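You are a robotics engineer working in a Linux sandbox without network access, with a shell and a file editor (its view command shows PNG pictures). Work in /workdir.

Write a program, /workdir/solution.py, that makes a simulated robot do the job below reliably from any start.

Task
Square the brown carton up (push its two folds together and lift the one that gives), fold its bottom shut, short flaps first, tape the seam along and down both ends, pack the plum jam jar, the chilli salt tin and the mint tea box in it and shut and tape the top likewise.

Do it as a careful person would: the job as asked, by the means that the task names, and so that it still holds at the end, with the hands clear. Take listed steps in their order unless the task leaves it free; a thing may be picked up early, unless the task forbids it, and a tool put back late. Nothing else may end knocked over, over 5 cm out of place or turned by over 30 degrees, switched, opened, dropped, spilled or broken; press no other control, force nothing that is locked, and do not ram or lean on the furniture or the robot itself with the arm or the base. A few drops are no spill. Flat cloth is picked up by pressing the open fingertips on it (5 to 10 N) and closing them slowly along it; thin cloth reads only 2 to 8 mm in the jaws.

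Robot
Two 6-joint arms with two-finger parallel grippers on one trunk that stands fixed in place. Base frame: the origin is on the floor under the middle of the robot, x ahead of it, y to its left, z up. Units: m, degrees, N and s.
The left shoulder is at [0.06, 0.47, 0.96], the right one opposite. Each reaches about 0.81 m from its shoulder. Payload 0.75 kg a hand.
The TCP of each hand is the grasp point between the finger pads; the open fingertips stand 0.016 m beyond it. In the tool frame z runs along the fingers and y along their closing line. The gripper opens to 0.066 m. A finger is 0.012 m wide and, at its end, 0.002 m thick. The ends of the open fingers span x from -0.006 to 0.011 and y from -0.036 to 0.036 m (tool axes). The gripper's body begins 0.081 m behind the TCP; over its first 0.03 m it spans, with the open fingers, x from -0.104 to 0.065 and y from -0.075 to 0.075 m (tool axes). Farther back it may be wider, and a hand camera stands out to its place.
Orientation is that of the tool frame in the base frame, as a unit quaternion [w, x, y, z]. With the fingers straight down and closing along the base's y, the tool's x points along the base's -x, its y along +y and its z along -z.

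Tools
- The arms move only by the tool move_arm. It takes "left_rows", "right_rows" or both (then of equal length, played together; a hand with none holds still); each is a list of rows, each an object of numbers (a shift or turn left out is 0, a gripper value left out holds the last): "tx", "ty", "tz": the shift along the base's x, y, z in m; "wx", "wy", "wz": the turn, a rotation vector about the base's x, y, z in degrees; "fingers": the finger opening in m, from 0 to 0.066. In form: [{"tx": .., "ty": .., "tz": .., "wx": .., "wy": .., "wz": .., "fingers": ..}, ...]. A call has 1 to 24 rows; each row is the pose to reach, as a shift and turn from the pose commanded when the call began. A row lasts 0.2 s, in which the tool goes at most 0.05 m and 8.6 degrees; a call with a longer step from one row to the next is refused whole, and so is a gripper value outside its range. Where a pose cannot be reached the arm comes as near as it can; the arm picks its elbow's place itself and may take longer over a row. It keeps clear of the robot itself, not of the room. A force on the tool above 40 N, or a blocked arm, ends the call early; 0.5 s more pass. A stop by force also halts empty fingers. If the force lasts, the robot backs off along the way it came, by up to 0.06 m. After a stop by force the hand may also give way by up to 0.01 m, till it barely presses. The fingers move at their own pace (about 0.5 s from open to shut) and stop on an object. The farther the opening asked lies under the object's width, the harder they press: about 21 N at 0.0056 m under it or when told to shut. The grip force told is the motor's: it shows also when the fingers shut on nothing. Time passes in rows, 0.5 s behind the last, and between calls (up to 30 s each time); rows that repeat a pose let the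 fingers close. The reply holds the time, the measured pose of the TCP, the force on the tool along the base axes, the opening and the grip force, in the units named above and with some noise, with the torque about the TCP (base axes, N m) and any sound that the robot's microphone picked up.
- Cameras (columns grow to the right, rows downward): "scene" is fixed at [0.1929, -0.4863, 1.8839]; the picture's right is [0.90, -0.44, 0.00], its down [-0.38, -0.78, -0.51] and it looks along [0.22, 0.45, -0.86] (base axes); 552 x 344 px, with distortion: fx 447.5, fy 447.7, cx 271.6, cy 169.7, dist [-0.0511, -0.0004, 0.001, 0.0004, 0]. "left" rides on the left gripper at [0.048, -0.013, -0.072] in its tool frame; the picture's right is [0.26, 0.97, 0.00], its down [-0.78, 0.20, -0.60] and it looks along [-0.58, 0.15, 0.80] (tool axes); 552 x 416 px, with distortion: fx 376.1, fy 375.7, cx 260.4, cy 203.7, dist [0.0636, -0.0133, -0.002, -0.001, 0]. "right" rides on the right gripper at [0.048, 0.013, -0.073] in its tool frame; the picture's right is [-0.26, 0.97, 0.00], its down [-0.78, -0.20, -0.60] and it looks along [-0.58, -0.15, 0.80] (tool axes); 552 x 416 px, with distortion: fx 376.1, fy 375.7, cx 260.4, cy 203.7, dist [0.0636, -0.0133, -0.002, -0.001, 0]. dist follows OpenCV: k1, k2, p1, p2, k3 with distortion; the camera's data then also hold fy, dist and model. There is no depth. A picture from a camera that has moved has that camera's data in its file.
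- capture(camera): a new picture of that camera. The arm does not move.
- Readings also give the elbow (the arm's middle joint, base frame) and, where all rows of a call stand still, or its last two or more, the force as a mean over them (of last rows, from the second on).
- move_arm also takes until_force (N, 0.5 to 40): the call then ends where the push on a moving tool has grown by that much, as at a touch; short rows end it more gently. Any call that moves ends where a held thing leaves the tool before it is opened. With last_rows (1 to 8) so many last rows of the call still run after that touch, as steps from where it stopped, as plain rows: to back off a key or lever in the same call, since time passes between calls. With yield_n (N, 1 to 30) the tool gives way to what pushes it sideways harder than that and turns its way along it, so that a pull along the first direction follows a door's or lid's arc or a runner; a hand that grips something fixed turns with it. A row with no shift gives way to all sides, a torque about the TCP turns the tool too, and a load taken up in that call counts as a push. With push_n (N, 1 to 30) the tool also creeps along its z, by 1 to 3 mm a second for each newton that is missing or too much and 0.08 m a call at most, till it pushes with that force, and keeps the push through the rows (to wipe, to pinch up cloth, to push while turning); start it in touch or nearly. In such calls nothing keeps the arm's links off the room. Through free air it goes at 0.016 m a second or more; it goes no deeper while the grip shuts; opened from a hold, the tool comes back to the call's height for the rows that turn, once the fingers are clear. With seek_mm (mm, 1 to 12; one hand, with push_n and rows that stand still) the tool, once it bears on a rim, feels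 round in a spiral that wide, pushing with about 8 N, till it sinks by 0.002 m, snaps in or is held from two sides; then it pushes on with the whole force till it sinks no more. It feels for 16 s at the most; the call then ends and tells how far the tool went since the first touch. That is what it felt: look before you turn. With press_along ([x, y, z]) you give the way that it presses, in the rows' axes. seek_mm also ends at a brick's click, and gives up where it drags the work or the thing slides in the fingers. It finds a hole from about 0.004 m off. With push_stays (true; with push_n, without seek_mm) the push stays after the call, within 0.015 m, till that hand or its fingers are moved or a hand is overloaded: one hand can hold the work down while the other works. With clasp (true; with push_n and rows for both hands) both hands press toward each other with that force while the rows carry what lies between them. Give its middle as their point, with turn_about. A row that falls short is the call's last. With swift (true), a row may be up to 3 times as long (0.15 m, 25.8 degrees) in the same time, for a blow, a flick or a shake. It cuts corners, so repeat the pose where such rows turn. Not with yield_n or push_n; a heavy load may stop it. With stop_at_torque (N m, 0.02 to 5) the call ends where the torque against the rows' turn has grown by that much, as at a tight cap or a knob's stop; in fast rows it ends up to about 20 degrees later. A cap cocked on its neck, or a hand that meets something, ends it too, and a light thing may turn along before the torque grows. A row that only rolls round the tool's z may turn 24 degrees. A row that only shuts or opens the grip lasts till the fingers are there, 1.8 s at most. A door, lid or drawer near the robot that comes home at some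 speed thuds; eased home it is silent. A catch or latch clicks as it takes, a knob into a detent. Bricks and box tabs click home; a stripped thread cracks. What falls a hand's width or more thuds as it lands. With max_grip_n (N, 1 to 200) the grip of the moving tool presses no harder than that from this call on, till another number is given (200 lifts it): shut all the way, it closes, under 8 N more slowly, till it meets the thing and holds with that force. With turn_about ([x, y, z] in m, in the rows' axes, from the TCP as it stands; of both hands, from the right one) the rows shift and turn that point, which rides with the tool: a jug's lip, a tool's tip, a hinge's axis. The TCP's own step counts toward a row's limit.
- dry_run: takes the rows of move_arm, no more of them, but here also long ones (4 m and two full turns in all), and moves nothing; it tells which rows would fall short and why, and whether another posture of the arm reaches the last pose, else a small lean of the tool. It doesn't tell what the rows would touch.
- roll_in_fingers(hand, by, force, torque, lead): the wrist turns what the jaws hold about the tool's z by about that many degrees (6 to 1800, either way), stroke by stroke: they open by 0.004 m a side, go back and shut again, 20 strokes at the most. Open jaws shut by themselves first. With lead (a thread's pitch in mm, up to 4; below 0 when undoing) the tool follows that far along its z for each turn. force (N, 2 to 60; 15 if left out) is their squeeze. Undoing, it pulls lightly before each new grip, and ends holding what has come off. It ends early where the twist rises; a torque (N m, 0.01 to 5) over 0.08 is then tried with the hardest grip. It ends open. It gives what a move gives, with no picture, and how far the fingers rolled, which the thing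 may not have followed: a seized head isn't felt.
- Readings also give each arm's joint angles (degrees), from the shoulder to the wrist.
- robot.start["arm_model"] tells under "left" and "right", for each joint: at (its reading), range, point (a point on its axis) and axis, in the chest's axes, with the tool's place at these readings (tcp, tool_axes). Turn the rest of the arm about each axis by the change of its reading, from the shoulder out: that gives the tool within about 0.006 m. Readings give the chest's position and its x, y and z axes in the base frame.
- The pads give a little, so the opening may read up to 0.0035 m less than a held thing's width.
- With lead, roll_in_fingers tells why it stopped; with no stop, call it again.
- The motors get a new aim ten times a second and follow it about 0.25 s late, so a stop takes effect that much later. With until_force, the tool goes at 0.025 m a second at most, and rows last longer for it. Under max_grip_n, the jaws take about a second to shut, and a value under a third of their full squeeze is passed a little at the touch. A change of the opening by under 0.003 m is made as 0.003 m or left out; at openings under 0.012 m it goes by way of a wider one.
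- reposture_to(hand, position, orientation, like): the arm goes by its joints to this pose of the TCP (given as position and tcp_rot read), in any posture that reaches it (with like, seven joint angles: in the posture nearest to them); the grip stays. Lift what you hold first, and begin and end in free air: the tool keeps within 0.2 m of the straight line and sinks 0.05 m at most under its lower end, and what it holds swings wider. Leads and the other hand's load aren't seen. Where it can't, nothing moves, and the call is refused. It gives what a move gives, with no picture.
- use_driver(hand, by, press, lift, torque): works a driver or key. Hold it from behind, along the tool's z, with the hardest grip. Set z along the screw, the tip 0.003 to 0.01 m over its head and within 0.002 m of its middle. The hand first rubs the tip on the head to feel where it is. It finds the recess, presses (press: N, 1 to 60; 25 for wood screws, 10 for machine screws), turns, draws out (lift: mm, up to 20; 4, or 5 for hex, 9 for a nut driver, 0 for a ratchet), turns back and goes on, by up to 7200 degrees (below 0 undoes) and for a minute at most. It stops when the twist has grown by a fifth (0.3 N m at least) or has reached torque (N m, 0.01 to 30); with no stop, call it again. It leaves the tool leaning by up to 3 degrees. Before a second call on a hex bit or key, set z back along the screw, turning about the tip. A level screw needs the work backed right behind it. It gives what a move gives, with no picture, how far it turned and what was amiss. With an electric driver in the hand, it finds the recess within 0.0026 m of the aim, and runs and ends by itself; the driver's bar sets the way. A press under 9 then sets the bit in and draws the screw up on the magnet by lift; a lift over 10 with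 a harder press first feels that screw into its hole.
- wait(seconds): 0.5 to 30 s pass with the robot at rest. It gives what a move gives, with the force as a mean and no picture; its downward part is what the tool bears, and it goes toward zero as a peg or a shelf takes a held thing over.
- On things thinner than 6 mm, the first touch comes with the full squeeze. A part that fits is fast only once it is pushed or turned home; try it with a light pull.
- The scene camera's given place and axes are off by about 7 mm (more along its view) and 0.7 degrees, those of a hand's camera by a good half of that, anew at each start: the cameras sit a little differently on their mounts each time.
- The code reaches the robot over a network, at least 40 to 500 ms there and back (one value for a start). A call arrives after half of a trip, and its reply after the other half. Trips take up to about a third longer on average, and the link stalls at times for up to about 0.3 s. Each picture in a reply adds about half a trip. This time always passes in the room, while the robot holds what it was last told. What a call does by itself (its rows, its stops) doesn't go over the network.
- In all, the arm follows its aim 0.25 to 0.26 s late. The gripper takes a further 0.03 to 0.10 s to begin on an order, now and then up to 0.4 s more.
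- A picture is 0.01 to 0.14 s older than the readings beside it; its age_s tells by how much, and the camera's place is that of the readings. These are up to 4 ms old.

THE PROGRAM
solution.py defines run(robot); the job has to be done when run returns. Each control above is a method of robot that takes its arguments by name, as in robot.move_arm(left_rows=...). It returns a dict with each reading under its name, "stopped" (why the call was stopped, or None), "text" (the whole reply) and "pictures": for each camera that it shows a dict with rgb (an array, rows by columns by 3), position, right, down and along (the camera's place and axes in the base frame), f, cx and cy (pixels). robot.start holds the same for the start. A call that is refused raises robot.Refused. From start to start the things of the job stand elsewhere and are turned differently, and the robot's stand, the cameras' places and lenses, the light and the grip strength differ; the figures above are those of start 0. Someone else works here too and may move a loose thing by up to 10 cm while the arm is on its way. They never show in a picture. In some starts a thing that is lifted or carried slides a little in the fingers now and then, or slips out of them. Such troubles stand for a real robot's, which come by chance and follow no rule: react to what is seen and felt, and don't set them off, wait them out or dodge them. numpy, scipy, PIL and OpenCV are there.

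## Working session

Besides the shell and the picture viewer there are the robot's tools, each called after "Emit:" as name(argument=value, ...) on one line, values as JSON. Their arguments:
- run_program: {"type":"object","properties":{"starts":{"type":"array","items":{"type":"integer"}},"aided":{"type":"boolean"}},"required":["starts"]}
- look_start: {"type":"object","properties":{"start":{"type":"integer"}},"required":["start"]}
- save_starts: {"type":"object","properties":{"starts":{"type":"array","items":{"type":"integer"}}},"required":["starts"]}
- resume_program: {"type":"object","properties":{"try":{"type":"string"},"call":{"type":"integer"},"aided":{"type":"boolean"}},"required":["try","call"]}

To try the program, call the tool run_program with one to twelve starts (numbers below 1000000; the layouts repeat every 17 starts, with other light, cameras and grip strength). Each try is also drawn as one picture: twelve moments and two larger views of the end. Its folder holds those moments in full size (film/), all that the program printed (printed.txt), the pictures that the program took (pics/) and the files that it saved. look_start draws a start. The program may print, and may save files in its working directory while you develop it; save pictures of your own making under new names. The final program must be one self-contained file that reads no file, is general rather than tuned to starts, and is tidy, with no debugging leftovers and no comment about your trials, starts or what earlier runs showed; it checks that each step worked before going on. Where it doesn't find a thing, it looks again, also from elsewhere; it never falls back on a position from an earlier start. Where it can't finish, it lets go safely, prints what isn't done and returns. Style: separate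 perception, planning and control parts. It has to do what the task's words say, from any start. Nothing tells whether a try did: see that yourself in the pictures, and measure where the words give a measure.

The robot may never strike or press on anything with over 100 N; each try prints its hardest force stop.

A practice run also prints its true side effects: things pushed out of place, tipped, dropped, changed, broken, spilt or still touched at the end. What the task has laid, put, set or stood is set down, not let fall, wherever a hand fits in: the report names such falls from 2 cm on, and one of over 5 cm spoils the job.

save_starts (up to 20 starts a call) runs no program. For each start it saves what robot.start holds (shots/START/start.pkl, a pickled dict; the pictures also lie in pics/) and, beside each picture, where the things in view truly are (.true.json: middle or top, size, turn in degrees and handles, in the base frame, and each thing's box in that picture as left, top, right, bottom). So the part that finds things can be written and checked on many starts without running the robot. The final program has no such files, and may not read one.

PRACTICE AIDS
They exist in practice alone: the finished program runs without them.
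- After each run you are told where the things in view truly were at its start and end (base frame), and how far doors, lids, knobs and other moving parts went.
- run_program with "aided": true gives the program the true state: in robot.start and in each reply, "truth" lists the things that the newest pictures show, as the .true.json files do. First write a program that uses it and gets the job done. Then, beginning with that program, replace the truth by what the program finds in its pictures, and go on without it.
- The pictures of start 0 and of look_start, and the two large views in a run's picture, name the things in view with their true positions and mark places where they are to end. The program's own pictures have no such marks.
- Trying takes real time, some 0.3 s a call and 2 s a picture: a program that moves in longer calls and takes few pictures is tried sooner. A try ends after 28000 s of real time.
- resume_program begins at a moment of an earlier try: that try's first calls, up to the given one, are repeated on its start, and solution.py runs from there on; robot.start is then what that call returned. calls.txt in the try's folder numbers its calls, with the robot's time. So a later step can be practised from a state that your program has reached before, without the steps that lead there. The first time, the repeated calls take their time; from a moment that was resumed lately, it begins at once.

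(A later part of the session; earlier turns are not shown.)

```bash
cd /workdir; cat dev/kin.py; cat dev/bot.py
```

```text
import numpy as np
from scipy.spatial.transform import Rotation as Rot
DOWN = np.array([[-1.,0,0],[0,1,0],[0,0,-1]])
def quat2R(q): return Rot.from_quat([q[1],q[2],q[3],q[0]]).as_matrix()
def rv(v): return Rot.from_rotvec(np.radians(v)).as_matrix()
def logR(R): return np.degrees(Rot.from_matrix(R).as_rotvec())
def Rx(a):
    c,s=np.cos(np.radians(a)),np.sin(np.radians(a)); return np.array([[1,0,0],[0,c,-s],[0,s,c]])
def Ry(a):
    c,s=np.cos(np.radians(a)),np.sin(np.radians(a)); return np.array([[c,0,s],[0,1,0],[-s,0,c]])
def Rz(a):
    c,s=np.cos(np.radians(a)),np.sin(np.radians(a)); return np.array([[c,-s,0],[s,c,0],[0,0,1]])
def unit(v): v=np.asarray(v,float); return v/np.linalg.norm(v)
def V(*a): return np.array(a,float)
def frame(z,x=None,y=None):
    z=unit(z)
    if x is not None:
        x=unit(np.asarray(x,float)-np.dot(x,z)*z); y=np.cross(z,x)
    else:
        y=unit(np.asarray(y,float)-np.dot(y,z)*z); x=np.cross(y,z)
    return np.column_stack([x,y,z])
SIDE={'left':1,'right':-1}
QLO=V(-175,-104,2,-175,-105,-175); QHI=V(175,70,178,175,126,175)
def fk(h,q,links=False):
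    s=SIDE[h]; p=V(0.06,0.47*s,0.96); pts=[p]; ax=[V(0,0,-s)]
    R=Rz(-s*q[0]); ax.append(R[:,1]); pts.append(p)
    R=R@Ry(q[1]); p=p+R@V(0.06,0,0.3); pts.append(p); ax.append(R[:,1])
    R=R@Ry(q[2]); p=p+R@V(0,0,0.3); pts.append(p); ax.append(-s*R[:,2])
    R=R@Rz(-s*q[3]); pts.append(p); ax.append(R[:,1])
    R=R@Ry(q[4]); pts.append(p); ax.append(-s*R[:,2])
    R=R@Rz(-s*q[5]); p=p+R@V(0,0,0.1997)
    return (p,R,np.array(pts),np.array(ax)) if links else (p,R)
def ik(h,p,R,flip=False):
    s=SIDE[h]; w=np.asarray(p)-0.1997*R[:,2]-V(0.06,0.47*s,0.96)
    a=np.degrees(np.arctan2(w[1],w[0])); r=np.hypot(w[0],w[1]); d=np.linalg.norm(w); L1=np.hypot(.06,.3); L2=.3
    c=(d*d-L1*L1-L2*L2)/(2*L1*L2)
    if abs(c)>1: return None
    e=np.degrees(np.arccos(c)); off=np.degrees(np.arctan2(.06,.3))
    q2=np.degrees(np.arctan2(r,w[2])-np.arctan2(L2*np.sin(np.radians(e)),L1+L2*c))-off; q3=e+off
    M=(Rz(a)@Ry(q2+q3)).T@R
    b=np.degrees(np.arccos(np.clip(M[2,2],-1,1))); al=np.degrees(np.arctan2(M[1,2],M[0,2])); ga=np.degrees(np.arctan2(M[2,1],-M[2,0]))
    if flip: b=-b; al=(al+360)%360-180; ga=(ga+360)%360-180
    return V(-s*a,q2,q3,-s*al,b,-s*ga)
def q6(r,h): q=r[h+'_joint angles']; return V(*q[:2],*q[3:])
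def jac(h,q):
    p,R,pts,ax=fk(h,q,True)
    return np.vstack([np.cross(ax,p-pts).T,ax.T])
import os, sys, time, pickle
np.set_printoptions(precision=4,suppress=True,linewidth=200)
FRIC=V(.2,.7,.4,.2,.14,.33); KP=V(100,265,227,25,50,12)
def sag(h,q):
    p,R,pts,ax=fk(h,q,True); R2=Rz(-SIDE[h]*q[0])@Ry(q[1]); fore=unit(pts[3]-pts[2])
    lever=np.array([0*p,1.13*R2[:,2]+.12*R2[:,0]+.52*fore+.2*R[:,2],.53*fore+.1*R[:,2],.64*R[:,2]-.06*R[:,0],.33*R[:,2]-.04*R[:,0],0*p])
    return (ax*np.cross(lever,V(0,0,1))).sum(1)
def ik_near(h,p,R,q0):
    best=None
    for flip in (False,True):
        q=ik(h,p,R,flip)
        if q is None: return None
        q[[3,5]]+=360*np.round((q0-q)[[3,5]]/360)
        if best is None or np.abs(q-q0).sum()<np.abs(best-q0).sum(): best=q
    return best
def tip(p,R): return np.asarray(p)-0.016*R[:,2]
class Unreach(Exception): pass
class Bot:
    def __init__(s, robot, dq=None, state=None):
        s.r=robot; s.last=robot.start; s.log=[]; s.truth={}
        s.dq=dq or {h:np.zeros(6) for h in SIDE}; s.cmd={}; s.q={}; s.dir={}; s.bias={}; s.load={h:(0,V(0,0,0)) for h in SIDE}
        for h in SIDE:
            q=q6(s.last,h); s.cmd[h]=fk(h,q+sag(h,q)); s.q[h]=q+s.dq[h]; s.dir[h]=np.zeros(6); s.bias[h]=np.zeros(6)
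        if state:
            L=pickle.load(open(f'/workdir/runs/{state}/log.pkl','rb'))
            k=min(range(len(L)),key=lambda i:abs(L[i].get('t',-9)-s.last['t'])); s.__dict__.update(L[k]['state'])
            for r in L[:k+1]:
                for t in r.get('truth') or []: s.truth[t['name']]=t
        s.keep(robot.start)
    def keep(s,r):
        for t in r.get('truth') or []: s.truth[t['name']]=t
        s.log.append({k:v for k,v in r.items() if k!='pictures'}|{'cmd':dict(s.cmd),'state':{k:dict(getattr(s,k)) for k in ('cmd','q','dir','bias','dq','load')},'pics':{c:{a:b for a,b in p.items() if a!='rgb'} for c,p in r.get('pictures',{}).items()}})
    def save(s): pickle.dump(s.log,open('log.pkl','wb'))
    def qt(s,h): return q6(s.last,h)+s.dq[h]
    def pose(s,h):
        q=q6(s.last,h); p,R=fk(h,q+s.dq[h]); p0,R0=fk(h,q)
        return p-p0+s.last[h+'_position'],R
    def tipp(s,h): p,R=s.pose(h); return p+.016*R[:,2]
    def goal(s,h): return fk(h,s.q[h])
    def force(s,h): return np.array(s.last[h+'_contact_force'])
    def cap(s,c='scene'):
        r=s.r.capture(camera=c); s.keep(r); return r['pictures'][c]
    def aim(s,h,q,d,F=None):
        w,c=s.load[h]; p,R=fk(h,q); f=V(0,0,w); W=np.r_[f,np.cross(R@c,f)]
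        if F is not None: W[:3]+=F
        return fk(h,q-s.dq[h]+sag(h,q)+FRIC*d+s.bias[h]+np.degrees(jac(h,q).T@W/KP))
    def path(s, paths, speed=0.035, turn=7, F={}, **kw):
        """paths: hand -> list of (p,R,fingers), all of one length; F: force to exert at the end"""
        cur={h:s.goal(h) for h in paths}; rows={h:[] for h in paths}; Q=dict(s.q); D=dict(s.dir)
        for k in range(len(next(iter(paths.values())))):
            n=1; S={}
            for h in paths:
                p,R,f=paths[h][k]; p0,R0=cur[h]
                p=p0 if p is None else np.asarray(p,float); R=R0 if R is None else R
                w=logR(R@R0.T); S[h]=(p0,R0,p-p0,w,f); cur[h]=(p,R)
                n=max(n,int(np.ceil(np.linalg.norm(p-p0)/speed)),int(np.ceil(np.linalg.norm(w)/turn)))
            for h,(p0,R0,d,w,f) in S.items():
                for i in range(1,n+1):
                    q=ik_near(h,p0+d*i/n,rv(w*i/n)@R0,Q[h])
                    if q is None or (q-s.dq[h]<QLO).any() or (q-s.dq[h]>QHI).any(): raise Unreach(f'{h} {p0+d*i/n} {q}')
                    D[h]=np.clip(D[h]+(q-Q[h])/.15,-1,1); Q[h]=q
                    rows[h].append((*s.aim(h,q,D[h],F.get(h)),f,q,D[h]))
        if type(s.r).__name__=='Mock': check(s,rows)
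        return s.play(rows,**kw)
    def play(s,rows,**kw):
        out={h:[] for h in rows}; prev={h:s.cmd[h] for h in rows}
        for k in range(len(next(iter(rows.values())))):
            n=max(int(np.ceil(max(np.linalg.norm(rows[h][k][0]-prev[h][0])/.048,np.linalg.norm(logR(rows[h][k][1]@prev[h][1].T))/8.3,.1))) for h in rows)
            for h in rows:
                p,R,*rest=rows[h][k]; p0,R0=prev[h]; w=logR(R@R0.T)
                out[h]+=[(p0+(p-p0)*i/n,rv(w*i/n)@R0,*rest) for i in range(1,n+1)]; prev[h]=(p,R)
        rows=out; N=len(next(iter(rows.values()))); i=0
        while i<N:
            j=min(N,i+24)
            for h in rows:
                while any(np.linalg.norm(logR(r[1]@s.cmd[h][1].T))>170 for r in rows[h][i:j]): j-=1
            a={}
            for h in rows:
                p0,R0=s.cmd[h]; a[h+'_rows']=[]
                for p,R,f,*_ in rows[h][i:j]:
                    row=dict(zip(['tx','ty','tz','wx','wy','wz'],map(float,np.r_[p-p0,logR(R@R0.T)])))
                    if f is not None: row['fingers']=float(f)
                    a[h+'_rows'].append(row)
            s.last=s.r.move_arm(**a,**kw)
            for h in rows: r=rows[h][j-1]; s.cmd[h]=r[:2]; s.q[h]=r[3]; s.dir[h]=r[4]
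            odd=[l[:170] for l in s.last['text'].split('\n') if not l.startswith(('left_','right_','chest','t:','left joints','right joints','stops so'))]
            if odd: print('   !',s.last['t'],odd)
            if 'out of reach' in s.last['text']: s.keep(s.last); raise Unreach('arm')
            if s.last['stopped']:
                for h in rows: s.cmd[h]=(V(*s.last[h+'_position']),quat2R(s.last[h+'_tcp_rot'])); s.q[h]=s.qt(h)
            s.keep(s.last)
            if s.last['stopped'] and not kw.get('until_force'): raise RuntimeError('stopped')
            if s.last['stopped']: break
            i=j
        return s.last
    def settle(s,*hands,tol=.0015,n=3):
        for _ in range(n):
            rows={}
            for h in hands:
                if np.linalg.norm(s.pose(h)[0]-s.goal(h)[0])<tol: continue
                e=s.q[h]-s.qt(h); big=np.abs(e)>.06; back=big&(e*s.dir[h]<0)
                s.dir[h]=np.where(big,np.sign(e),s.dir[h]); s.bias[h]=s.bias[h]+np.where(big,e,0)*.8
                rows[h]=[(*s.aim(h,s.q[h],s.dir[h]),None,s.q[h],s.dir[h])]
            if not rows: break
            s.play(rows)
    def go(s,h,p=None,R=None,f=None,**kw): return s.path({h:[(p,R,f)]},**kw)
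    def by(s,h,d,f=None,**kw): return s.go(h,s.goal(h)[0]+d,None,f,**kw)
    def go2(s,l,r,**kw): return s.path({'left':[l],'right':[r]},**kw)
    def wait(s,t): s.last=s.r.wait(seconds=t); s.keep(s.last); return s.last
    def place(s,h,p,R,flip=False,q=None):
        q=ik(h,p,R,flip) if q is None else q
        s.bias[h]=np.zeros(6); d=np.sign(q-s.q[h]); p,R=s.aim(h,q,d); x,y,z,w=Rot.from_matrix(R).as_quat()
        s.last=s.r.reposture_to(hand=h,position=[float(a) for a in p],orientation=[float(w),float(x),float(y),float(z)],like=[float(a) for a in np.insert(q,2,0)])
        s.cmd[h]=(p,R); s.q[h]=q; s.dir[h]=d; s.keep(s.last); return s.last
    def show(s,tag,*hands,c=None):
        o=f"{tag} t={s.last['t']:.0f}"
        for h in hands:
            o+=f" | {h[0]} tip{np.round(s.tipp(h),3)} e{np.round((s.pose(h)[0]-s.goal(h)[0])*1e3).astype(int)} F{np.round(s.force(h)).astype(int)}"
        print(o,'' if c is None else s.carton(c))
    def carton(s,flaps=False):
        T={t['name']:t for t in s.log[-1].get('truth') or []}
        c=T.get('brown carton',{})
        w=[t['now'] if 'back' not in n else round(180-t['now'],1) for n,t in T.items() if n.endswith('wall')]
        o=f"C{c.get('centre')} yaw {c.get('yaw')} tilt {c.get('tilt')} wall {w[:1]}"
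        if flaps: o+=' '+' '.join(''.join(w[0] for w in n.split()[2:4])+':%.0f'%t['now'] for n,t in sorted(T.items()) if 'flap' in n)
        return o
DQ9={'left':V(0.43,0.39,-0.44,-2.41,0.92,-4.7),'right':V(0.69,-0.02,-0.01,-2.63,1.1,0.12)}
def guarded(f):
    def run(robot):
        S={}
        try: f(robot,S)
        except Exception:
            import traceback; T=traceback.format_exc().split('\n'); print([l.strip()[-30:] for l in T if 'File' in l],T[-2])
        if 'b' in S: S['b'].save()
    return run
Z=V(0,0,1); L,R='left','right'
def gunR(s,lam):
    c,n=np.cos(np.radians(lam)),np.sin(np.radians(lam)); x=-Z*c-s*n; y=-s*c+Z*n
    return np.column_stack([x,y,np.cross(x,y)])
def view(h,target,direction,dist,up=Z):
    """tool pose whose camera looks at target along direction, between the open fingers"""
    a=unit(V(-.62,.13*SIDE[h],.78)); c=V(.048,-.013*SIDE[h],-.072)
    R=frame(direction,x=up)@frame(a,x=V(1,0,0)).T
    return np.asarray(target)-dist*unit(direction)-R@c,R
def news(b):
    print('   ',[ (n,{k:v for k,v in t.items() if k not in('name','box')}) for n,t in {t['name']:t for t in b.log[-1].get('truth') or []}.items() if 'tape' in n])
INP=V(-.1985,.033,-.005); INR=Ry(-51)@DOWN@Rz(180)
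def GT(o,G): return (o+G@INP,G@INR,0.)
def gunpath(b,pts,s,n=1,**kw):
    return b.path({L:[GT(o,gunR(s,l)) for o,l in pts]},**kw)
def claspR(h,phi,beta=52):
    s=SIDE[h]; u=Ry(phi)@Z; b=np.radians(beta); return frame(-(np.sin(b)*u+np.cos(b)*V(0,s,0)),x=u)
def clasp(c,phi,gap,A=np.eye(3),sh=0,f=.066):
    """both tools on the short walls of a carton whose middle is c"""
    o={}
    for h in SIDE:
        Rr=A@claspR(h,phi); o[h]=(tip(c+A@V(0,SIDE[h]*(.109+gap),0),Rr),Rr,f)
    return o
def run2(b,seq,**kw): return b.path({h:[o[h] for o in seq] for h in SIDE},**kw)
def pinch(c,T,f,A=np.eye(3),back=0,up=0,phi={'left':-62,'right':-62}):
    o={}
    for h in SIDE:
        Rr=A@Ry(T+phi[h])@DOWN; o[h]=(c+A@Ry(T)@V(-.1095,SIDE[h]*.107,0)-back*Rr[:,2]+up*Z,Rr,f)
    return o
def boxpts(x0,x1,y0,y1,z0,z1,d=9):
    g=np.stack(np.meshgrid(*[np.linspace(a,b,max(2,int(abs(b-a)/d)+2)) for a,b in((x0,x1),(y0,y1),(z0,z1))],indexing='ij'),-1).reshape(-1,3)
    return g[(np.isin(g[:,0],(x0,x1)).astype(int)+np.isin(g[:,1],(y0,y1))+np.isin(g[:,2],(z0,z1)))>=2]
FING=np.array([[x,y,z] for z in np.arange(16,-79,-6.) for x in np.linspace(np.interp(-z,[-16,50],[-3,-28]),np.interp(-z,[-16,35,45],[6,18,28]),4) for y in (np.interp(-z,[-16,50],[0,5]),np.interp(-z,[-16,28,45],[2,22,26]))])
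PARTS={'rail':boxpts(-20,20,-78,78,-100,-78),'cam':boxpts(45,66,-21,21,-94,-72),'bump':boxpts(-120,-65,-25,25,-143,-98),'mount':boxpts(-65,45,-20,20,-110,-90),'wrist':boxpts(-30,30,-32,32,-215,-100)}
def handpts(h,p,R,f,q=None):
    o={k:v+(V(0,-13*SIDE[h],0) if k=='cam' else 0) for k,v in PARTS.items()}
    F=FING+V(0,f*500,0); F=np.r_[F,F*V(1,-1,1)]; o['finger']=F[F[:,2]<-6]; o['tip']=F[F[:,2]>=-6]
    o={k:p+v@R.T/1e3 for k,v in o.items()}
    if q is not None:
        pts=fk(h,q,True)[2]; a=frame(pts[3]-pts[2],x=V(0,0,1.)+V(1e-3,0,0)); o['fore']=pts[2]+boxpts(-30,30,-30,30,0,300,25)@a.T/1e3
    return o
def boxdist(P,B):
    c,A,hs=B[:3]; d=np.abs((P-c)@A)-hs
    return np.linalg.norm(np.maximum(d,0),axis=1)+np.minimum(d.max(1),0)
def panels(c,T,th=90,fl={}):
    """boxes of a carton: middle c, axes T (tube axis, left, front to back)"""
    o=[]; s=Rx(-th+180)@V(0,1,0)*V(1,1,1); s=V(0,-np.cos(np.radians(th)),np.sin(np.radians(th))); X=V(1,0,0); Y=V(0,1,0); ns=np.cross(s,X)*-1
    ns=V(0,s[2],-s[1])
    for n,m,t,out,w,hh in(('f',-.075*s,Y,-Z,.105,.0485),('b',.075*s,Y,Z,.105,.0485),('l',.105*Y,s,ns,.075,.0445),('r',-.105*Y,s,-ns,.075,.0445)):
        o.append((c+T@m,T@np.column_stack([X,t,out]),V(hh,w,.002),n))
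        for e,sg in(('b',-1),('t',1)):
            a=np.radians(fl.get(n+e,0)); d=sg*X*np.cos(a)-out*np.sin(a)
            o.append((c+T@(m+sg*hh*X+.0375*d),T@np.column_stack([d,t,np.cross(d,t)]),V(.0375,w-.003,.002),n+e))
    return o
I3=np.eye(3)
ROOM=[(V(.6,0,.69),I3,V(.6,1,.05),'table'),(V(0,0,.733),I3,V(.18,.6,.1),'platform')]
def things(b):
    o=[]
    for n,t in b.truth.items():
        if n.endswith(('jar','tin','box')): o.append((V(*t['centre']),Rz(t['yaw']),V(.027,.027,.033),n[-3:]))
        if n.endswith('gun'):
            G=Rz(t['yaw']); g=V(*t['centre'])+G@V(.1415,-.0505,0)
            o+=[(g+G@V(-.1075,.0605,0),G,V(.052,.052,.03),'roll'),(g+G@V(-.23,.0335,0),G,V(.065,.012,.018),'handle'),(g+G@V(-.03,.01,0),G,V(.045,.025,.03),'nose')]
    return o
def check(s,rows):
    worst={}
    for k in range(len(next(iter(rows.values())))):
        H={}
        for h in SIDE:
            q=rows[h][k][3] if h in rows else s.q[h]
            if h in rows and rows[h][k][2] is not None: s.f[h]=rows[h][k][2]
            H[h]=handpts(h,*fk(h,q),s.f[h],q)
            if s.load[h][0]>3.5 and h=='left': p,Rr=fk(h,q); G=Rr@INR.T; H[h]['gun']=gunpts(p-G@INP,G)
        for h in rows:
            for n,P in H[h].items():
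                if n=='tip' and not s.tips: continue
                for B in ROOM+s.obst:
                    d=boxdist(P,B).min()
                    if d<worst.get((h[0],n,B[3]),.004): worst[h[0],n,B[3]]=d
        a,c=(np.concatenate(list(H[h].values())) for h in SIDE); d=cKDTree(a).query(c,distance_upper_bound=.03)[0].min()
        if d<worst.get(('l','r','hands'),.015): worst['l','r','hands']=d
    if worst: print('MOCK: t=%.0f line %d close'%(s.last['t'],[f.lineno for f in traceback.extract_stack() if f.name=='run' and 'solution' in f.filename][-1]),' '.join('%s-%s-%s:%.0f'%(*k,v*1e3) for k,v in worst.items()))
from scipy.spatial import cKDTree
import traceback
Bot.obst=[]; Bot.tips=False; Bot.f={'left':0,'right':0}
def cpose(b):
    T={n[13:]:t for n,t in {t['name']:t for t in b.log[-1]['truth']}.items() if n.startswith('brown carton ')}
    return {k:t.get('centre') for k,t in T.items()}
def fpt(hinge,out,a,r,off=.004):
    a=np.radians(a); return hinge+r*(Z*np.cos(a)-out*np.sin(a))+off*(out*np.cos(a)+Z*np.sin(a))
def flaps(b,e='bottom'):
    T={t['name']:t for t in b.log[-1].get('truth') or []}
    return ' '.join(n.split()[2][0]+':%.0f'%t['now'] for n,t in sorted(T.items()) if e+' flap' in n)
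def pickgun(b,flip=None):
    g=b.truth['red tape gun']; A=Rz(g['yaw']); hp=V(*g['handles'][0]); Rr=A@Ry(-25)@DOWN@Rz(180); p=hp+A@V(.04,0,0); p[2]=.7665
    if flip is not None: b.place(L,p-.06*Rr[:,2]+.2*Z,Rr,flip)
    b.go(L,p+.14*Z,Rr,.045); b.go(L,p+.045*Z,Rr,.045); b.settle(L)
    b.go(L,p,Rr,.045,speed=.012); b.settle(L); b.go(L,None,None,0.); b.wait(.5)
    b.load[L]=(4,V(.05,0,.06)); b.by(L,V(0,0,.08),speed=.008); b.by(L,V(0,0,.16),speed=.02)
def gunpts(o,G):
    P=np.r_[boxpts(-295,-170,22,45,-17,17),[[-107.5+52*np.cos(a),60.5+52*np.sin(a),z] for a in np.arange(0,6.3,.2) for z in(-25,0,25)],[[x,y,-28] for x,y in np.r_[np.linspace((-185,20),(0,-10),15),np.linspace((-185,75),(-60,75),10),np.linspace((-60,75),(0,10),8)]]]
    return o+P@G.T/1e3
def jgo(b,h,p,R,f=None,lift=0,**kw):
    q0=b.q[h]; q1=min((ik(h,p,R,fl) for fl in (0,1)),key=lambda q:abs(q[4]-q0[4])+1e3*(q[4]*q0[4]<0)); n=int(np.abs(q1-q0).max()/5)+1
    P=[fk(h,q0+(q1-q0)*i/n) for i in range(1,n+1)]
    return b.path({h:[(p+lift*np.sin(np.pi*(i+1)/n)*Z,R,f) for i,(p,R) in enumerate(P)]},**kw)
def gunstate(b,c,A):
    g=b.truth['red tape gun']; C=A.T@(V(*g['centre'])-c)*1e3; H=A.T@(V(*g['handles'][0])-c)*1e3; d=H-C
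    lam=np.degrees(np.arctan2(d[1],d[2]))-10.3; G=gunR(V(0,1,0),lam); o=C+G@V(141.5,-50.5,0)
    return f"roller {o[1:].round()} n {C[0]:.0f}/{H[0]:.0f} lean {lam:.0f} F {(A.T@b.force(L)).round()} w {b.last['left_gripper_width']*1e3:.1f}"
def inhand(b):
    global INP,INR
    b.cap(); g=b.truth['red tape gun']; p,Rr=b.pose(L); y=-Rr[:,1]; d=V(*g['centre'])-V(*g['handles'][0]); x=unit(d-y*(d@y)); G=np.column_stack([x,y,np.cross(x,y)])
    o=V(*g['centre'])+G@V(.1415,-.0505,0)
    if type(b.r).__name__=='Mock': return
    INP=G.T@(p-o); INR=G.T@Rr; print('inhand',INP,'rel %.1f'%np.degrees(np.arcsin(INR[0,2])),'yaw %.1f'%np.degrees(np.arcsin(unit(d)@y)-.179))
def rollerread(b,c,A):
    p,Rr=b.pose(L); G=Rr@INR.T; return (A.T@(p-G@INP-c)*1e3).round()
def putgun(b,centre,yaw):
    A=Rz(yaw); o=V(*centre)+A@V(.1415,-.0505,0); Rr=A@Ry(-25)@DOWN@Rz(180); p=o+A@V(-.1985,.033,0); p[2]=.7665
    jgo(b,L,p+V(.02,0,.28),Rr); b.go(L,p+A@V(.02,0,.11),Rr); b.settle(L)
    b.go(L,p+A@V(.008,0,.05),Rr,speed=.008); b.load[L]=(2,V(0,0,0)); b.go(L,p,Rr,speed=.006); b.load[L]=(0,V(0,0,0)); b.go(L,p,Rr); b.settle(L)
    b.cap(); print('gun',b.truth['red tape gun'])
    b.go(L,None,None,.045); b.by(L,V(0,0,.05),speed=.012); b.by(L,V(0,0,.1)); b.cap(); print('gun',b.truth['red tape gun'])
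def clasp(c,T,gap,A=np.eye(3),g=None,f=.066):
    o={}
    for h in SIDE:
        be,ph,ro=g[h]; Rr=A@claspR(h,ph+T,be)@Rz(ro); o[h]=(tip(c+A@V(0,SIDE[h]*(.109+gap),0),Rr),Rr,f)
    return o
def jgo2(b,o,bulge={},**kw):
    Q={h:min((ik(h,*o[h][:2],fl) for fl in (0,1)),key=lambda q:q[4]*b.q[h][4]<0) for h in o}; n=int(max(np.abs(Q[h]-b.q[h]).max() for h in o)/6)+1
    return b.path({h:[(p+np.sin(np.pi*i/n)*bulge.get(h,0*Z),R,o[h][2]) for i in range(1,n+1) for p,R in [fk(h,b.q[h]+(Q[h]-b.q[h])*i/n)]] for h in o},turn=8,**kw)
def over(c,A,T,be,gap,pv=(50,-20,180)):
    u=Ry(-T)@Z; b=np.radians(be); RL=A@frame(-(np.cos(b)*V(0,1,0)+np.sin(b)*u),y=-Ry(-T)@V(1,0,0)); RR=A@claspR(R,pv[1],pv[0])@Rz(pv[2])
    return {L:(tip(c+A@V(0,.109+gap+.004*abs(np.sin(b)),0),RL),RL,.066),R:(tip(c-A@V(0,.111+gap,0),RR),RR,0.)}
def nostop(b):
    if b.last['stopped']: raise RuntimeError('stopped')
def flipseq(c0,pv,y0=-45,y1=-25,ce=V(.375,.02,0),ye=-45,cm=V(.37,.01,0)):
    A,B,E=Rz(y0),Rz(y1),Rz(ye); a=V(c0[0],c0[1],0)
    S=[(a+.97*Z,A,0,30,.035),(a+.85*Z,A,0,30,.016),(a+.85*Z,A,0,30,.001),((a+cm)/2+.85*Z,Rz((y0+y1)/2),0,24,.001),(cm+.85*Z,B,0,10,.001),(cm+.875*Z,B,0,8,.001)]
    S+=[(cm+z*Z,B,T,be,.001) for T,be,z in ((20,5,.895),(45,0,.9),(90,0,.9),(135,0,.89),(160,-3,.875),(180,-6,.845),(180,-11,.8075))]
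    S+=[(cm+.8075*Z,B,180,-30,.001),((cm+ce)/2+.8075*Z,Rz((y1+ye)/2),180,-35,.001),(ce+.8075*Z,E,180,-35,.001),(ce+.81*Z,E,180,-35,.014),(ce+.87*Z,E,180,-35,.025),(ce+.94*Z,E,180,-35,.035)]
    return [(over(*s,pv),s) for s in S]
def flipseq(c0,pv,y0=-45,y1=-35,ce=V(.375,.04,0),ye=-40,cm=V(.37,.03,0),pe=None):
    A,B,E=Rz(y0),Rz(y1),Rz(ye); a=V(c0[0],c0[1],0); pe=pe or pv
    S=[(a+.97*Z,A,0,25,.03,pv),(a+.85*Z,A,0,14,.014,pv),(a+.85*Z,A,0,12,.001,pv),(a+.875*Z,A,0,10,.001,pv)]
    S+=[(cm+z*Z,B,T,be,.001,pv) for T,be,z in ((20,5,.895),(45,0,.9),(70,0,.9),(90,0,.9),(112,0,.895),(135,0,.89),(160,-3,.88),(180,-6,.85))]
    S+=[(ce+.825*Z,E,180,-10,.001,pe),(ce+.806*Z,E,180,-12,.001,pe),(ce+.808*Z,E,180,-20,.012,pe),(ce+.87*Z,E,180,-25,.025,pe),(ce+.94*Z,E,180,-30,.035,pe)]
    return [(over(*s),s) for s in S]
def splay(b,c,A):
    def sp(a,r=.06,up=0):
        o={}
        for h in SIDE:
            s=SIDE[h]; out=A@V(-s,0,0); Rr=A@(Ry(-18)@Rx(-5) if h==L else Rx(20)@Ry(8))@DOWN
            o[h]=(tip(fpt(c+out*.077+A@V(0,0,.0485+up),out,a,r,-.007),Rr),Rr,0)
        return o
    def ss(a,r=.055,up=0):
        o={}
        for h in SIDE:
            s=SIDE[h]; out=A@V(0,s,0); Rr=A@Ry(-10 if h==L else 0)@DOWN
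            o[h]=(tip(fpt(c+out*.107+A@V(0,0,.0445+up),out,a,r,-.004),Rr),Rr,0)
        return o
    for h,v in ss(18,up=.07).items(): b.place(h,*v[:2])
    run2(b,[ss(18,up=.07),ss(18)]); b.settle(L,R); b.obst=[]
    run2(b,[ss(a) for a in np.linspace(0,-65,5)],speed=.01); b.cap(); print(flaps(b,'top'),b.carton())
    run2(b,[ss(a) for a in np.linspace(-40,0,4)],speed=.015); run2(b,[ss(0,up=.05)])
    run2(b,[sp(15,up=.05),sp(15)]); b.settle(L,R)
    run2(b,[sp(a) for a in np.linspace(0,-65,5)],speed=.01); b.cap(); print(flaps(b,'top'),b.carton())
    run2(b,[sp(a) for a in np.linspace(-40,0,4)],speed=.015); run2(b,[sp(0,up=.06)]); b.cap(); print(flaps(b,'top'),b.carton())
def cnow(b,c,A):
    b.cap(); T={k:V(*v) for k,v in cpose(b).items() if v}
    if type(b.r).__name__=='Mock' or not all(k+' wall' in T for k in ('left','right')): return c,A
    d=T['left wall']-T['right wall']; return (T['left wall']+T['right wall'])/2,Rz(np.degrees(np.arctan2(-d[0],d[1])))
def pack(b,c,A,name,l,t,grip):
    it=b.truth[name]; top=it['foot_top_z'][1]; az=(it['yaw']+45)%90-45; p=V(*it['centre'][:2],top-.010); hold=p[2]-.744
    Rr=Rz(az)@Ry(-t)@DOWN; ob=b.obst; b.obst=ob+[x for x in things(b) if x[3]!=name[-3:]]
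    b.go(R,V(*p[:2],.97),Rz(az)@Ry(-max(t,15))@DOWN,.066); b.go(R,p+.045*Z,Rr); b.settle(R); b.go(R,p,Rr,speed=.012); b.go(R,None,None,0.,max_grip_n=grip)
    f0=b.force(R); b.load[R]=(1,V(0,0,0)); b.go(R,p+.05*Z,Rr,speed=.012); print(name,'w %.4f g %.1f'%(b.last['right_gripper_width'],b.last['right_grip_force']),b.force(R))
    Q=lambda t:A@Rz(90)@Ry(-t)@DOWN; W=lambda l,z:V(*(c+A@V(0,l,0))[:2],z); z0=(.748 if abs(l)>.03 else .7445)+hold
    b.go(R,V(*p[:2],.94+hold),Rz(az)@Ry(-max(t,15))@DOWN); b.go(R,W(-.15,.935+hold),Q(max(t,15))); b.go(R,W(min(l,-.03),.93+hold),Q(max(t,10)))
    b.go(R,W(l,z0+.08),Q(t),speed=.02); b.settle(R); b.go(R,W(l,z0+.015),Q(t),speed=.012); b.settle(R); b.load[R]=(0,V(0,0,0)); b.go(R,W(l,z0),Q(t),speed=.005); b.show('  down',R)
    b.go(R,None,None,.066); b.go(R,W(l,z0+.085),Q(t),speed=.015); b.go(R,W(min(l,-.03),.95),Q(max(t,15))); b.go(R,W(-.15,.98),Q(20)); b.obst=ob; b.cap(); it=b.truth[name]; print('  ',(A.T@(V(*it['centre'])-c)*1e3).round(),it['foot_top_z'],it['tilt'],b.carton())
def closeU(b,c,A,a0,end,lean=0):
    W=lambda *a:c+A@V(*a); s=A[:,1]; n=A[:,0]; N=.022
    def tell(t): b.cap(); print(t,flaps(b,end),b.carton()[:36],[(A.T@b.force(h)).round() for h in SIDE],[(A.T@(b.tipp(h)-c)*1e3).round() for h in SIDE])
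    RR=A@Rx(lean)@DOWN; RL=A@Rx(-42)@Rz(-90)@DOWN
    def sf(a,rl,rr,off=.002,up=0):
        return {L:(tip(fpt(W(N,.107,.0445+up),s,a,rl,off+.003),RL),RL,0),R:(fpt(W(N,-.107,.0445+up),-s,a,rr,off)-RR@V(0,-.033,.016),RR,.066)}
    o=sf(a0,.055,.055,.016,.04)
    for h in SIDE: b.place(h,*o[h][:2])
    run2(b,[o,sf(a0,.055,.055,.014)]); b.settle(L,R); b.obst=[p for p in b.obst if p[3] not in('lb','rb')]
    run2(b,[sf(a,np.interp(a,[30,90],[.055,.04]),np.interp(a,[30,80],[.055,.066])) for a in np.linspace(a0,80,8)],speed=.012); tell('80')
    hold=(tip(W(N,0,.037),RR),RR,.066)
    run2(b,[{L:sf(103,.04,.07)[L],R:hold}],speed=.005); b.settle(R); b.wait(2); tell('over')
    b.obst=[]; b.by(L,.03*s+.03*Z); b.by(L,.04*s+.07*Z); tell('left off')
    def lf(h,a,r=.05,off=.005,t=38,up=0,l=-30):
        out=-SIDE[h]*n; Rr=A@Rx(l)@Ry(-SIDE[h]*t)@DOWN
        return (tip(fpt(c+out*.077+V(0,0,.0485+up),out,a,r,off),Rr),Rr,0)
    b.go(L,W(-.13,.13,.16),A@Rx(-38)@Ry(-20)@Rz(-45)@DOWN); b.go(L,*lf(L,a0,.055,.025,up=.03)); b.go(L,*lf(L,a0,.055,.012)); b.settle(L)
    b.path({L:[lf(L,a,np.interp(a,[20,60],[.055,.045])) for a in np.linspace(a0,30,4)]},speed=.012); tell('long30')
    b.path({L:[lf(L,a,.045) for a in np.linspace(30,75,4)[1:]]},speed=.012); tell('long75')
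    RU=A@Rx(lean+6)@DOWN; b.go(R,tip(W(N,0,.075),RU),RU,speed=.012); b.go(R,tip(W(N+.01,-.01,.145),A@Rx(24)@DOWN),A@Rx(24)@DOWN,0.)
    b.path({L:[lf(L,a,.05) for a in (82,90)]},speed=.012,F={L:-3*Z}); tell('right off')
    b.go(R,*lf(R,a0,.06,.028,30,.04,18)); b.go(R,*lf(R,a0,.06,.014,30,0,18)); b.settle(R)
    b.path({R:[lf(R,a,.06,t=35,l=12) for a in np.linspace(a0,90,8)]},speed=.012,F={R:-3*Z}); b.wait(8); tell('both')
    run2(b,[{L:lf(L,a,.05),R:lf(R,a,.06,t=35,l=12)} for a in (70,50,30)],speed=.012); tell('released')
```

```bash
cd /workdir; cat dev/mock.py dev/mk.sh dev/ev.py dev/mont.py; sed -n '/@guarded/,$p' runs/056_start9/solution.py; cat runs/056_start9/printed.txt; sed -n '/@guarded/,$p' runs/055_start9/solution.py; cat runs/055_start9/printed.txt
```

```text
"""python3 dev/mock.py [start] [run call]: runs solution.py against a kinematic stand-in, to find poses out of reach"""
import sys,pickle,runpy,os,copy,json,glob
import numpy as np
os.makedirs('/workdir/tmp/mock',exist_ok=True); os.chdir('/workdir/tmp/mock')
exec(open('/workdir/dev/kin.py').read())
M=runpy.run_path('/workdir/solution.py')
class Mock:
    class Refused(Exception): pass
    def __init__(s):
        n=sys.argv[1] if len(sys.argv)>1 else '9'
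        s.start=pickle.load(open(f'/workdir/shots/{n}/start.pkl','rb')); s.pics=s.start['pictures']
        T=json.load(open(f'/workdir/shots/{n}/pics/000_scene.true.json')); s.start['truth']=T if isinstance(T,list) else T['things']
        if len(sys.argv)>2:
            L=[r for r in pickle.load(open(glob.glob(f'/workdir/runs/{sys.argv[2]}*/log.pkl')[0],'rb')) if 't' in r]
            s.start=min(L,key=lambda r:abs(r['t']-float(sys.argv[3]))) if len(sys.argv)>3 else L[-1]
        s.r=dict(s.start); s.q={h:q6(s.r,h) for h in SIDE}; s.cmd={h:fk(h,s.q[h]+M['sag'](h,s.q[h])) for h in SIDE}
    def rep(s,dt):
        s.r=dict(s.r,t=s.r['t']+dt,stopped=None,text='t:')
        for h in SIDE:
            q=s.q[h]-M['sag'](h,s.q[h]); p,R=fk(h,q); x,y,z,w=Rot.from_matrix(R).as_quat()
            s.r[h+'_position']=list(p); s.r[h+'_tcp_rot']=[w,x,y,z]; s.r[h+'_joint angles']=list(np.insert(q,2,0))
        return s.r
    def move_arm(s,**k):
        for h in SIDE:
            p0,R0=s.cmd[h]
            for r in k.get(h+'_rows') or []:
                s.cmd[h]=(p0+V(r['tx'],r['ty'],r['tz']),rv([r['wx'],r['wy'],r['wz']])@R0); q=M['ik_near'](h,*s.cmd[h],s.q[h])
                if q is None: print('MOCK: command out of reach',h,s.cmd[h][0]); continue
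                if np.abs(q-s.q[h]).max()>25: print('MOCK: jump',h,s.q[h].round(),q.round())
                s.q[h]=q; p,R=s.cmd[h]
                B=p+np.array([[x,y,z] for x in(-.02,.02) for y in(-.078,.078) for z in(-.078,-.1)]+[[.066,0,-.082],[.055,0,-.072],[-.107,0,-.098],[-.12,0,-.122],[0,0,-.2]])@R.T
                if (B[:,2]<.745).any(): print('MOCK: body on table',h,p.round(3))
                if ((B[:,0]<.185)&(B[:,2]<.84)).any(): print('MOCK: body on platform',h,p.round(3))
        return s.rep(.2*len(k.get('left_rows') or k.get('right_rows'))+.5)
    def reposture_to(s,hand,position,orientation,like=None):
        s.cmd[hand]=(V(*position),quat2R(orientation)); s.q[hand]=M['ik_near'](hand,*s.cmd[hand],np.delete(like,2))
        if (s.q[hand]<QLO).any() or (s.q[hand]>QHI).any(): print('MOCK: limit',hand,s.q[hand].round())
        return s.rep(2)
    def wait(s,seconds): return s.rep(seconds)
    def capture(s,camera): return {'pictures':{camera:s.pics[camera]},'truth':s.r.get('truth')}
import builtins; P=builtins.print
builtins.print=lambda *a,**k:P(*a,**k) if 'MOCK' in str(a[:1]) or 'Error' in str(a) or 'Unreach' in str(a) or os.environ.get('V') else None
m=Mock(); M['run'](m); P('mock done, t=%.0f'%m.r['t'])
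#!/bin/bash
cd /workdir; cat dev/kin.py dev/bot.py - > solution.py
exec(open('/workdir/dev/kin.py').read()); exec(open('/workdir/dev/bot.py').read())
import itertools
def evalpath(h,P,f=.066,obst=None,flip=0):
    """reach margin mm, joint margin deg, min|q5|, max step, clearance mm"""
    q=None; reach=jm=q5=cl=999; step=0; who=''
    for k,(p,Rr,*_) in enumerate(P):
        reach=min(reach,1e3*(.606-np.linalg.norm(p-.1997*Rr[:,2]-V(.06,.47*SIDE[h],.96))))
        n=ik(h,p,Rr,flip) if q is None else ik_near(h,p,Rr,q)
        if n is None: return (reach,-99,0,99,-99,'')
        if q is not None: step=max(step,np.abs(n-q).max())
        q=n; jm=min(jm,(q-QLO).min(),(QHI-q).min()); q5=min(q5,abs(q[4]))
        if obst is not None:
            for nm,X in handpts(h,p,Rr,f,q).items():
                if nm=='tip': continue
                for B in ROOM+obst(k):
                    d=1e3*boxdist(X,B).min()
                    if d<cl: cl,who=d,nm+'-'+B[3]
    return int(reach),int(jm),int(q5),int(step),int(cl),who
import sys
from PIL import Image, ImageDraw
def mont(files,out,cols=3,scale=1.0,rot=False):
    ims=[Image.open(f).convert('RGB') for f in files]
    w=int(max(i.width for i in ims)*scale); h=int(max(i.height for i in ims)*scale)
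    rows=(len(ims)+cols-1)//cols
    W=Image.new('RGB',(w*min(cols,len(ims)),h*rows))
    for k,(i,f) in enumerate(zip(ims,files)):
        if rot and 'scene' not in f and 'film' not in f: i=i.rotate(180)
        i=i.resize((int(i.width*scale),int(i.height*scale)),Image.LANCZOS)
        ImageDraw.Draw(i).text((3,3),f.split('/')[-1][:-4],fill=(0,255,255))
        W.paste(i,((k%cols)*w,(k//cols)*h))
    W.save(out)
if __name__=='__main__':
    import argparse
    a=argparse.ArgumentParser(); a.add_argument('f',nargs='+'); a.add_argument('-o',default='/workdir/tmp/m.png'); a.add_argument('-c',type=int,default=3); a.add_argument('-s',type=float,default=1.0); a.add_argument('-r',action='store_true')
    a=a.parse_args(); mont(a.f,a.o,a.c,a.s,a.r)
@guarded
def run(robot,S):
    b=S['b']=Bot(robot,DQ9,'054_start9'); b.f={L:.066,R:0.066}
    c=V(.371,.044,.7905); A=Rz(-42); shut=dict(lt=90,rt=90,ft=90,bt=90); W=lambda *a:c+A@V(*a)
    b.obst=panels(c,A@Ry(90),fl=shut|dict(lb=-24,rb=-24,fb=-22,bb=-22))
    def sf(a,r=.052,off=.002,up=0):
        o={}
        for h in SIDE:
            s=SIDE[h]; Rr=A@Rx(-s*np.interp(a,[0,90,120,170],[28,18,14,0]))@Ry(-6)@DOWN; o[h]=(tip(fpt(W(0,s*.107,.0445+up),A@V(0,s,0),a,r,off),Rr),Rr,0)
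        return o
    o=sf(-25,.055,.025,.04)
    for h in SIDE: b.place(h,*o[h][:2])
    run2(b,[o,sf(-25,.052,.014)]); b.settle(L,R); b.obst=[]
    def tell(t): b.cap(); print(t,flaps(b,'top'),b.carton()[:36],[(A.T@b.force(h)).round() for h in SIDE])
    run2(b,[sf(k) for k in np.linspace(-25,108,10)],speed=.015); tell('down')
    for w in (0,10,20,30,60,120):
        while w>0: b.wait(min(w,30)); w-=30
        tell('held'); run2(b,[sf(k) for k in (90,70,50)],speed=.03); tell('  free')
        run2(b,[sf(k) for k in (70,90,108)],speed=.03)
    run2(b,[sf(k) for k in (90,70,50)],speed=.03); b.wait(20); tell('later')
down b:-21 f:-24 l:106 r:102 C[0.43, -0.006, 0.79] yaw -133.0 til [array([1., 1., 4.]), array([ 1., -6.,  4.])]
held b:-21 f:-24 l:107 r:102 C[0.43, -0.006, 0.79] yaw -133.0 til [array([1., 1., 4.]), array([ 1., -6.,  4.])]
  free b:-21 f:-24 l:57 r:55 C[0.43, -0.006, 0.79] yaw -133.0 til [array([-0., -0., -2.]), array([-1.,  4.,  0.])]
held b:-21 f:-24 l:106 r:102 C[0.43, -0.006, 0.79] yaw -133.0 til [array([1., 2., 5.]), array([-0., -3.,  4.])]
  free b:-21 f:-24 l:63 r:60 C[0.43, -0.006, 0.79] yaw -133.0 til [array([-0., -0., -2.]), array([-2.,  3., -1.])]
held b:-21 f:-24 l:107 r:103 C[0.43, -0.006, 0.79] yaw -133.0 til [array([1., 1., 3.]), array([-1., -3.,  2.])]
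  free b:-21 f:-24 l:64 r:61 C[0.43, -0.006, 0.79] yaw -133.0 til [array([ 1., -0., -1.]), array([-1.,  3., -1.])]
held b:-21 f:-24 l:109 r:103 C[0.43, -0.006, 0.79] yaw -133.0 til [array([1., 0., 4.]), array([-1., -2.,  4.])]
  free b:-21 f:-24 l:65 r:61 C[0.43, -0.006, 0.79] yaw -132.0 til [array([ 0.,  0., -1.]), array([-1.,  5., -1.])]
held b:-21 f:-24 l:110 r:104 C[0.43, -0.006, 0.79] yaw -132.0 til [array([1., 0., 5.]), array([-0., -1.,  4.])]
  free b:-21 f:-24 l:66 r:62 C[0.43, -0.006, 0.79] yaw -132.0 til [array([ 0.,  0., -2.]), array([-1.,  4., -0.])]
held b:-21 f:-24 l:110 r:105 C[0.43, -0.006, 0.79] yaw -132.0 til [array([0., 2., 4.]), array([-0., -0.,  3.])]
  free b:-21 f:-24 l:66 r:62 C[0.43, -0.006, 0.79] yaw -132.0 til [array([ 1., -1., -2.]), array([-2.,  5., -1.])]
later b:-21 f:-24 l:66 r:62 C[0.43, -0.006, 0.79] yaw -132.0 til [array([ 3.,  0., -1.]), array([-0.,  3., -1.])]
@guarded
def run(robot,S):
    b=S['b']=Bot(robot,DQ9,'054_start9'); b.f={L:.066,R:0.066}
    c=V(.371,.044,.7905); A=Rz(-42); shut=dict(lt=90,rt=90,ft=90,bt=90)
    b.obst=panels(c,A@Ry(90),fl=shut|dict(lb=-24,rb=-24,fb=-22,bb=-22))
    closeU(b,c,A,-25,'top',8)
80 b:-21 f:-24 l:77 r:23 C[0.414, -0.018, 0.799] yaw -134.0 t [array([-0.,  4., 10.]), array([  1., -14.,   1.])] [array([23., 57., 62.]), array([ 20., -16.,  63.])]
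over b:-21 f:-24 l:106 r:23 C[0.424, -0.007, 0.79] yaw -134.0 ti [array([ 0., -1.,  3.]), array([-1.,  1., -1.])] [array([19., 43., 36.]), array([22.,  1., 40.])]
left off b:-21 f:-24 l:91 r:23 C[0.424, -0.007, 0.79] yaw -134.0 ti [array([-5., -2., -0.]), array([-1.,  2.,  1.])] [array([ 21., 117., 132.]), array([22.,  2., 41.])]
long30 b:-8 f:-24 l:88 r:23 C[0.454, -0.023, 0.79] yaw -118.0 ti [array([-5., -1.,  1.]), array([1., 4., 1.])] [array([-61.,  -4.,  92.]), array([27.,  4., 44.])]
long75 b:-7 f:-24 l:87 r:23 C[0.47, -0.032, 0.79] yaw -118.0 til [array([-6., -1.,  2.]), array([1., 4., 0.])] [array([-39.,  -4.,  63.]), array([27.,  4., 44.])]
right off b:-12 f:-24 l:62 r:23 C[0.475, -0.037, 0.79] yaw -120.0 ti [array([-4., -0.,  2.]), array([-0.,  5., -0.])] [array([-31.,   0.,  48.]), array([ 33., -10., 144.])]
both b:-12 f:-11 l:62 r:35 C[0.475, -0.037, 0.79] yaw -120.0 ti [array([-3., -1.,  2.]), array([3., 3., 9.])] [array([-29.,   1.,  48.]), array([30.,  3., 57.])]
released b:-15 f:-17 l:62 r:24 C[0.475, -0.038, 0.79] yaw -121.0 ti [array([ 4.,  0., -2.]), array([ 0.,  0., -2.])] [array([-56.,   3.,  95.]), array([ 51.,  -1., 101.])]
```

```bash
cd /workdir; sed -n '/@guarded/,$p' runs/037_start9/solution.py; cat runs/037_start9/printed.txt | cut -c1-220; ls runs/056_start9/pics runs/056_start9/film runs/056_start9; cat runs/056_start9/calls.txt | tail -30 | cut -c1-150
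```

```text
@guarded
def run(robot,S):
    b=S['b']=Bot(robot,DQ9,'032_start9')
    T=b.truth; c=V(.474,.0655,.819); A=Rz(-2); b.obst=panels(c,A)+things(b); b.f={L:0,R:.05}
    b.go2((V(.29,.14,.89),None,0),(V(.34,-.10,.95),None,.05)); b.go2((V(.29,.178,.88),Ry(-60)@DOWN,.05),(V(.30,-.06,.9),Ry(-50)@DOWN,.05))
    run2(b,[pinch(c,0,.05,A,back=.04)]); b.settle(L,R)
    run2(b,[pinch(c,0,.05,A)],speed=.015); run2(b,[pinch(c,0,0,A)]); b.obst=things(b)
    c1=V(c[0]-.02,.04,.88); c2=V(.34,0,.88)
    run2(b,[pinch(c1,0,0,A)],speed=.02)
    run2(b,[pinch(c1+(c2-c1)*k,90*k,0,A) for k in np.linspace(0,1,10)[1:]])
    c2[2]=.8635; run2(b,[pinch(c2,90,0,A)],speed=.01); ph={L:-100,R:-80}; run2(b,[pinch(c2,90,.03,A),pinch(c2,90,.03,A,phi=ph)]); run2(b,[pinch(c2,90,0,A,phi=ph)]); c3=V(.36,.03,.873)
    run2(b,[pinch(c2+.01*Z,90,0,A,phi=ph),pinch(c3,90,0,Rz(-50),phi=ph)][:1]+[pinch(c2+.01*Z+(c3-c2-.01*Z)*k,90,0,Rz(-2-48*k),phi=ph) for k in np.linspace(0,1,7)[1:]]); A=Rz(-50); c2=c3
    c2[2]=.8625; c=c2
    run2(b,[pinch(c2,90,0,A,phi=ph)],speed=.01); b.obst=[p for p in panels(c,A@Ry(90)) if p[3] not in('lb','rb')]+things(b); c[2]=.864
    run2(b,[pinch(c2,90,.04,A,phi=ph)],speed=.01); b.cap(); b.show('free',c=1); print(cpose(b).get('left wall'),cpose(b).get('right wall'))
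    W=lambda *a:c+A@V(*a)
    def sf(a,r=.05,off=.002):
        o={}
        for h in SIDE:
            s=SIDE[h]; Rr=A@Rx(-s*np.interp(a,[0,90,120,170],[25,18,14,0]))@Ry(-6)@DOWN; o[h]=(tip(fpt(W(.008,s*.107,.0445),A@V(0,s,0),a,np.interp(a,[110,150],[r,.035]),off),Rr),Rr,0)
        return o
    run2(b,[pinch(c2,90,.04,A,up=.03,phi=ph)])
    run2(b,[sf(0,.09,.025),sf(0,.05,.012)]); b.settle(L,R)
    run2(b,[sf(k) for k in np.linspace(0,170,12)[1:]],speed=.02); b.wait(6); b.cap(); print(flaps(b))
    run2(b,[sf(k) for k in np.linspace(170,70,6)[1:]],speed=.02); b.cap(); print(flaps(b),'|',flaps(b,'top'),b.carton())
    def lf(a,r=.062,off=.005):
        o={}
        for h in SIDE:
            s=SIDE[h]; out=A@V(-s,0,0); Rr=A@Ry(-s*np.interp(a,[0,90],[30,35]))@DOWN
            o[h]=(tip(fpt(c+out*.077+V(0,0,.0485),out,a,r,off),Rr),Rr,0)
        return o
    b.go2((W(0,.08,.14),None,0),(W(0,-.08,.14),None,0))
    run2(b,[lf(0,.10,.03)]); run2(b,[lf(0,.062,.012)]); b.settle(L,R); b.obst=things(b)
    run2(b,[lf(k) for k in np.linspace(0,90,8)[1:]],speed=.012,F={L:-3*Z,R:-3*Z}); b.wait(8); b.cap(); b.show('long',L,R); print(flaps(b),'|',flaps(b,'top'),b.carton())
    run2(b,[lf(k) for k in np.linspace(90,30,4)[1:]],speed=.012); b.cap(); print(flaps(b),'|',flaps(b,'top'),b.carton()); print(cpose(b))
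free t=104 C[0.311, 0.09, 0.864] yaw -140.0 tilt 90 wall [90.5] bb:0 bt:0 fb:0 ft:1 lb:0 lt:0 rb:1 rt:0
[0.443, 0.099, 0.864] [0.278, -0.037, 0.864]
b:0 f:0 l:147 r:154
b:0 f:0 l:88 r:93 | b:1 f:0 r:0 C[0.31, 0.087, 0.864] yaw -140.0 tilt 90 wall [89.7]
long t=142 | l tip[0.347 0.041 0.92 ] e[-3  0  2] F[-3  2  8] | r tip[0.39  0.005 0.919] e[ 20 -13   2] F[ 3 -3  6] 
b:86 f:90 l:90 r:93 | b:-2 f:4 r:0 C[0.309, 0.083, 0.864] yaw -137.0 tilt 90 wall [87.8]
b:50 f:53 l:90 r:93 | b:-1 f:2 r:0 C[0.307, 0.086, 0.864] yaw -137.0 tilt 90 wall [87.4]
{'inside': None, 'front bottom flap': [0.328, 0.064, 0.935], 'back bottom flap': [0.387, -0.009, 0.937], 'left bottom flap': [0.406, 0.076, 0.908], 'right bottom flap': [0.308, -0.02, 0.906], 'back wall': [0.407, -0.031,
runs/056_start9:
calls.txt
film
film.png
log.pkl
pics
printed.txt
solution.py

runs/056_start9/film:
00_507s.png
01_521s.png
02_524s.png
03_539s.png
04_564s.png
05_598s.png
06_600s.png
07_664s.png
08_730s.png
09_792s.png
10_794s.png
11_819s.png

runs/056_start9/pics:
342_right.json
342_right.png
348_scene.json
348_scene.png
349_scene.json
349_scene.png
351_scene.json
351_scene.png
354_scene.json
354_scene.png
356_scene.json
356_scene.png
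359_scene.json
359_scene.png
361_scene.json
361_scene.png
365_scene.json
365_scene.png
367_scene.json
367_scene.png
372_scene.json
372_scene.png
374_scene.json
374_scene.png
382_scene.json
382_scene.png
384_scene.json
384_scene.png
388_scene.json
388_scene.png
303 538.7 s move_arm
304 539.1 s capture
305 540.9 s move_arm
306 561.8 s wait
307 562.3 s capture
308 564.0 s move_arm
309 564.5 s capture
310 566.3 s move_arm
311 597.2 s wait
312 597.6 s capture
313 599.4 s move_arm
314 599.8 s capture
315 601.6 s move_arm
316 632.5 s wait
317 663.4 s wait
318 663.9 s capture
319 665.6 s move_arm
320 666.0 s capture
321 667.8 s move_arm
322 698.7 s wait
323 729.7 s wait
324 760.6 s wait
325 791.5 s wait
326 792.0 s capture
327 793.7 s move_arm
328 794.1 s capture
329 795.9 s move_arm
330 797.5 s move_arm
331 818.4 s wait
332 818.8 s capture
```

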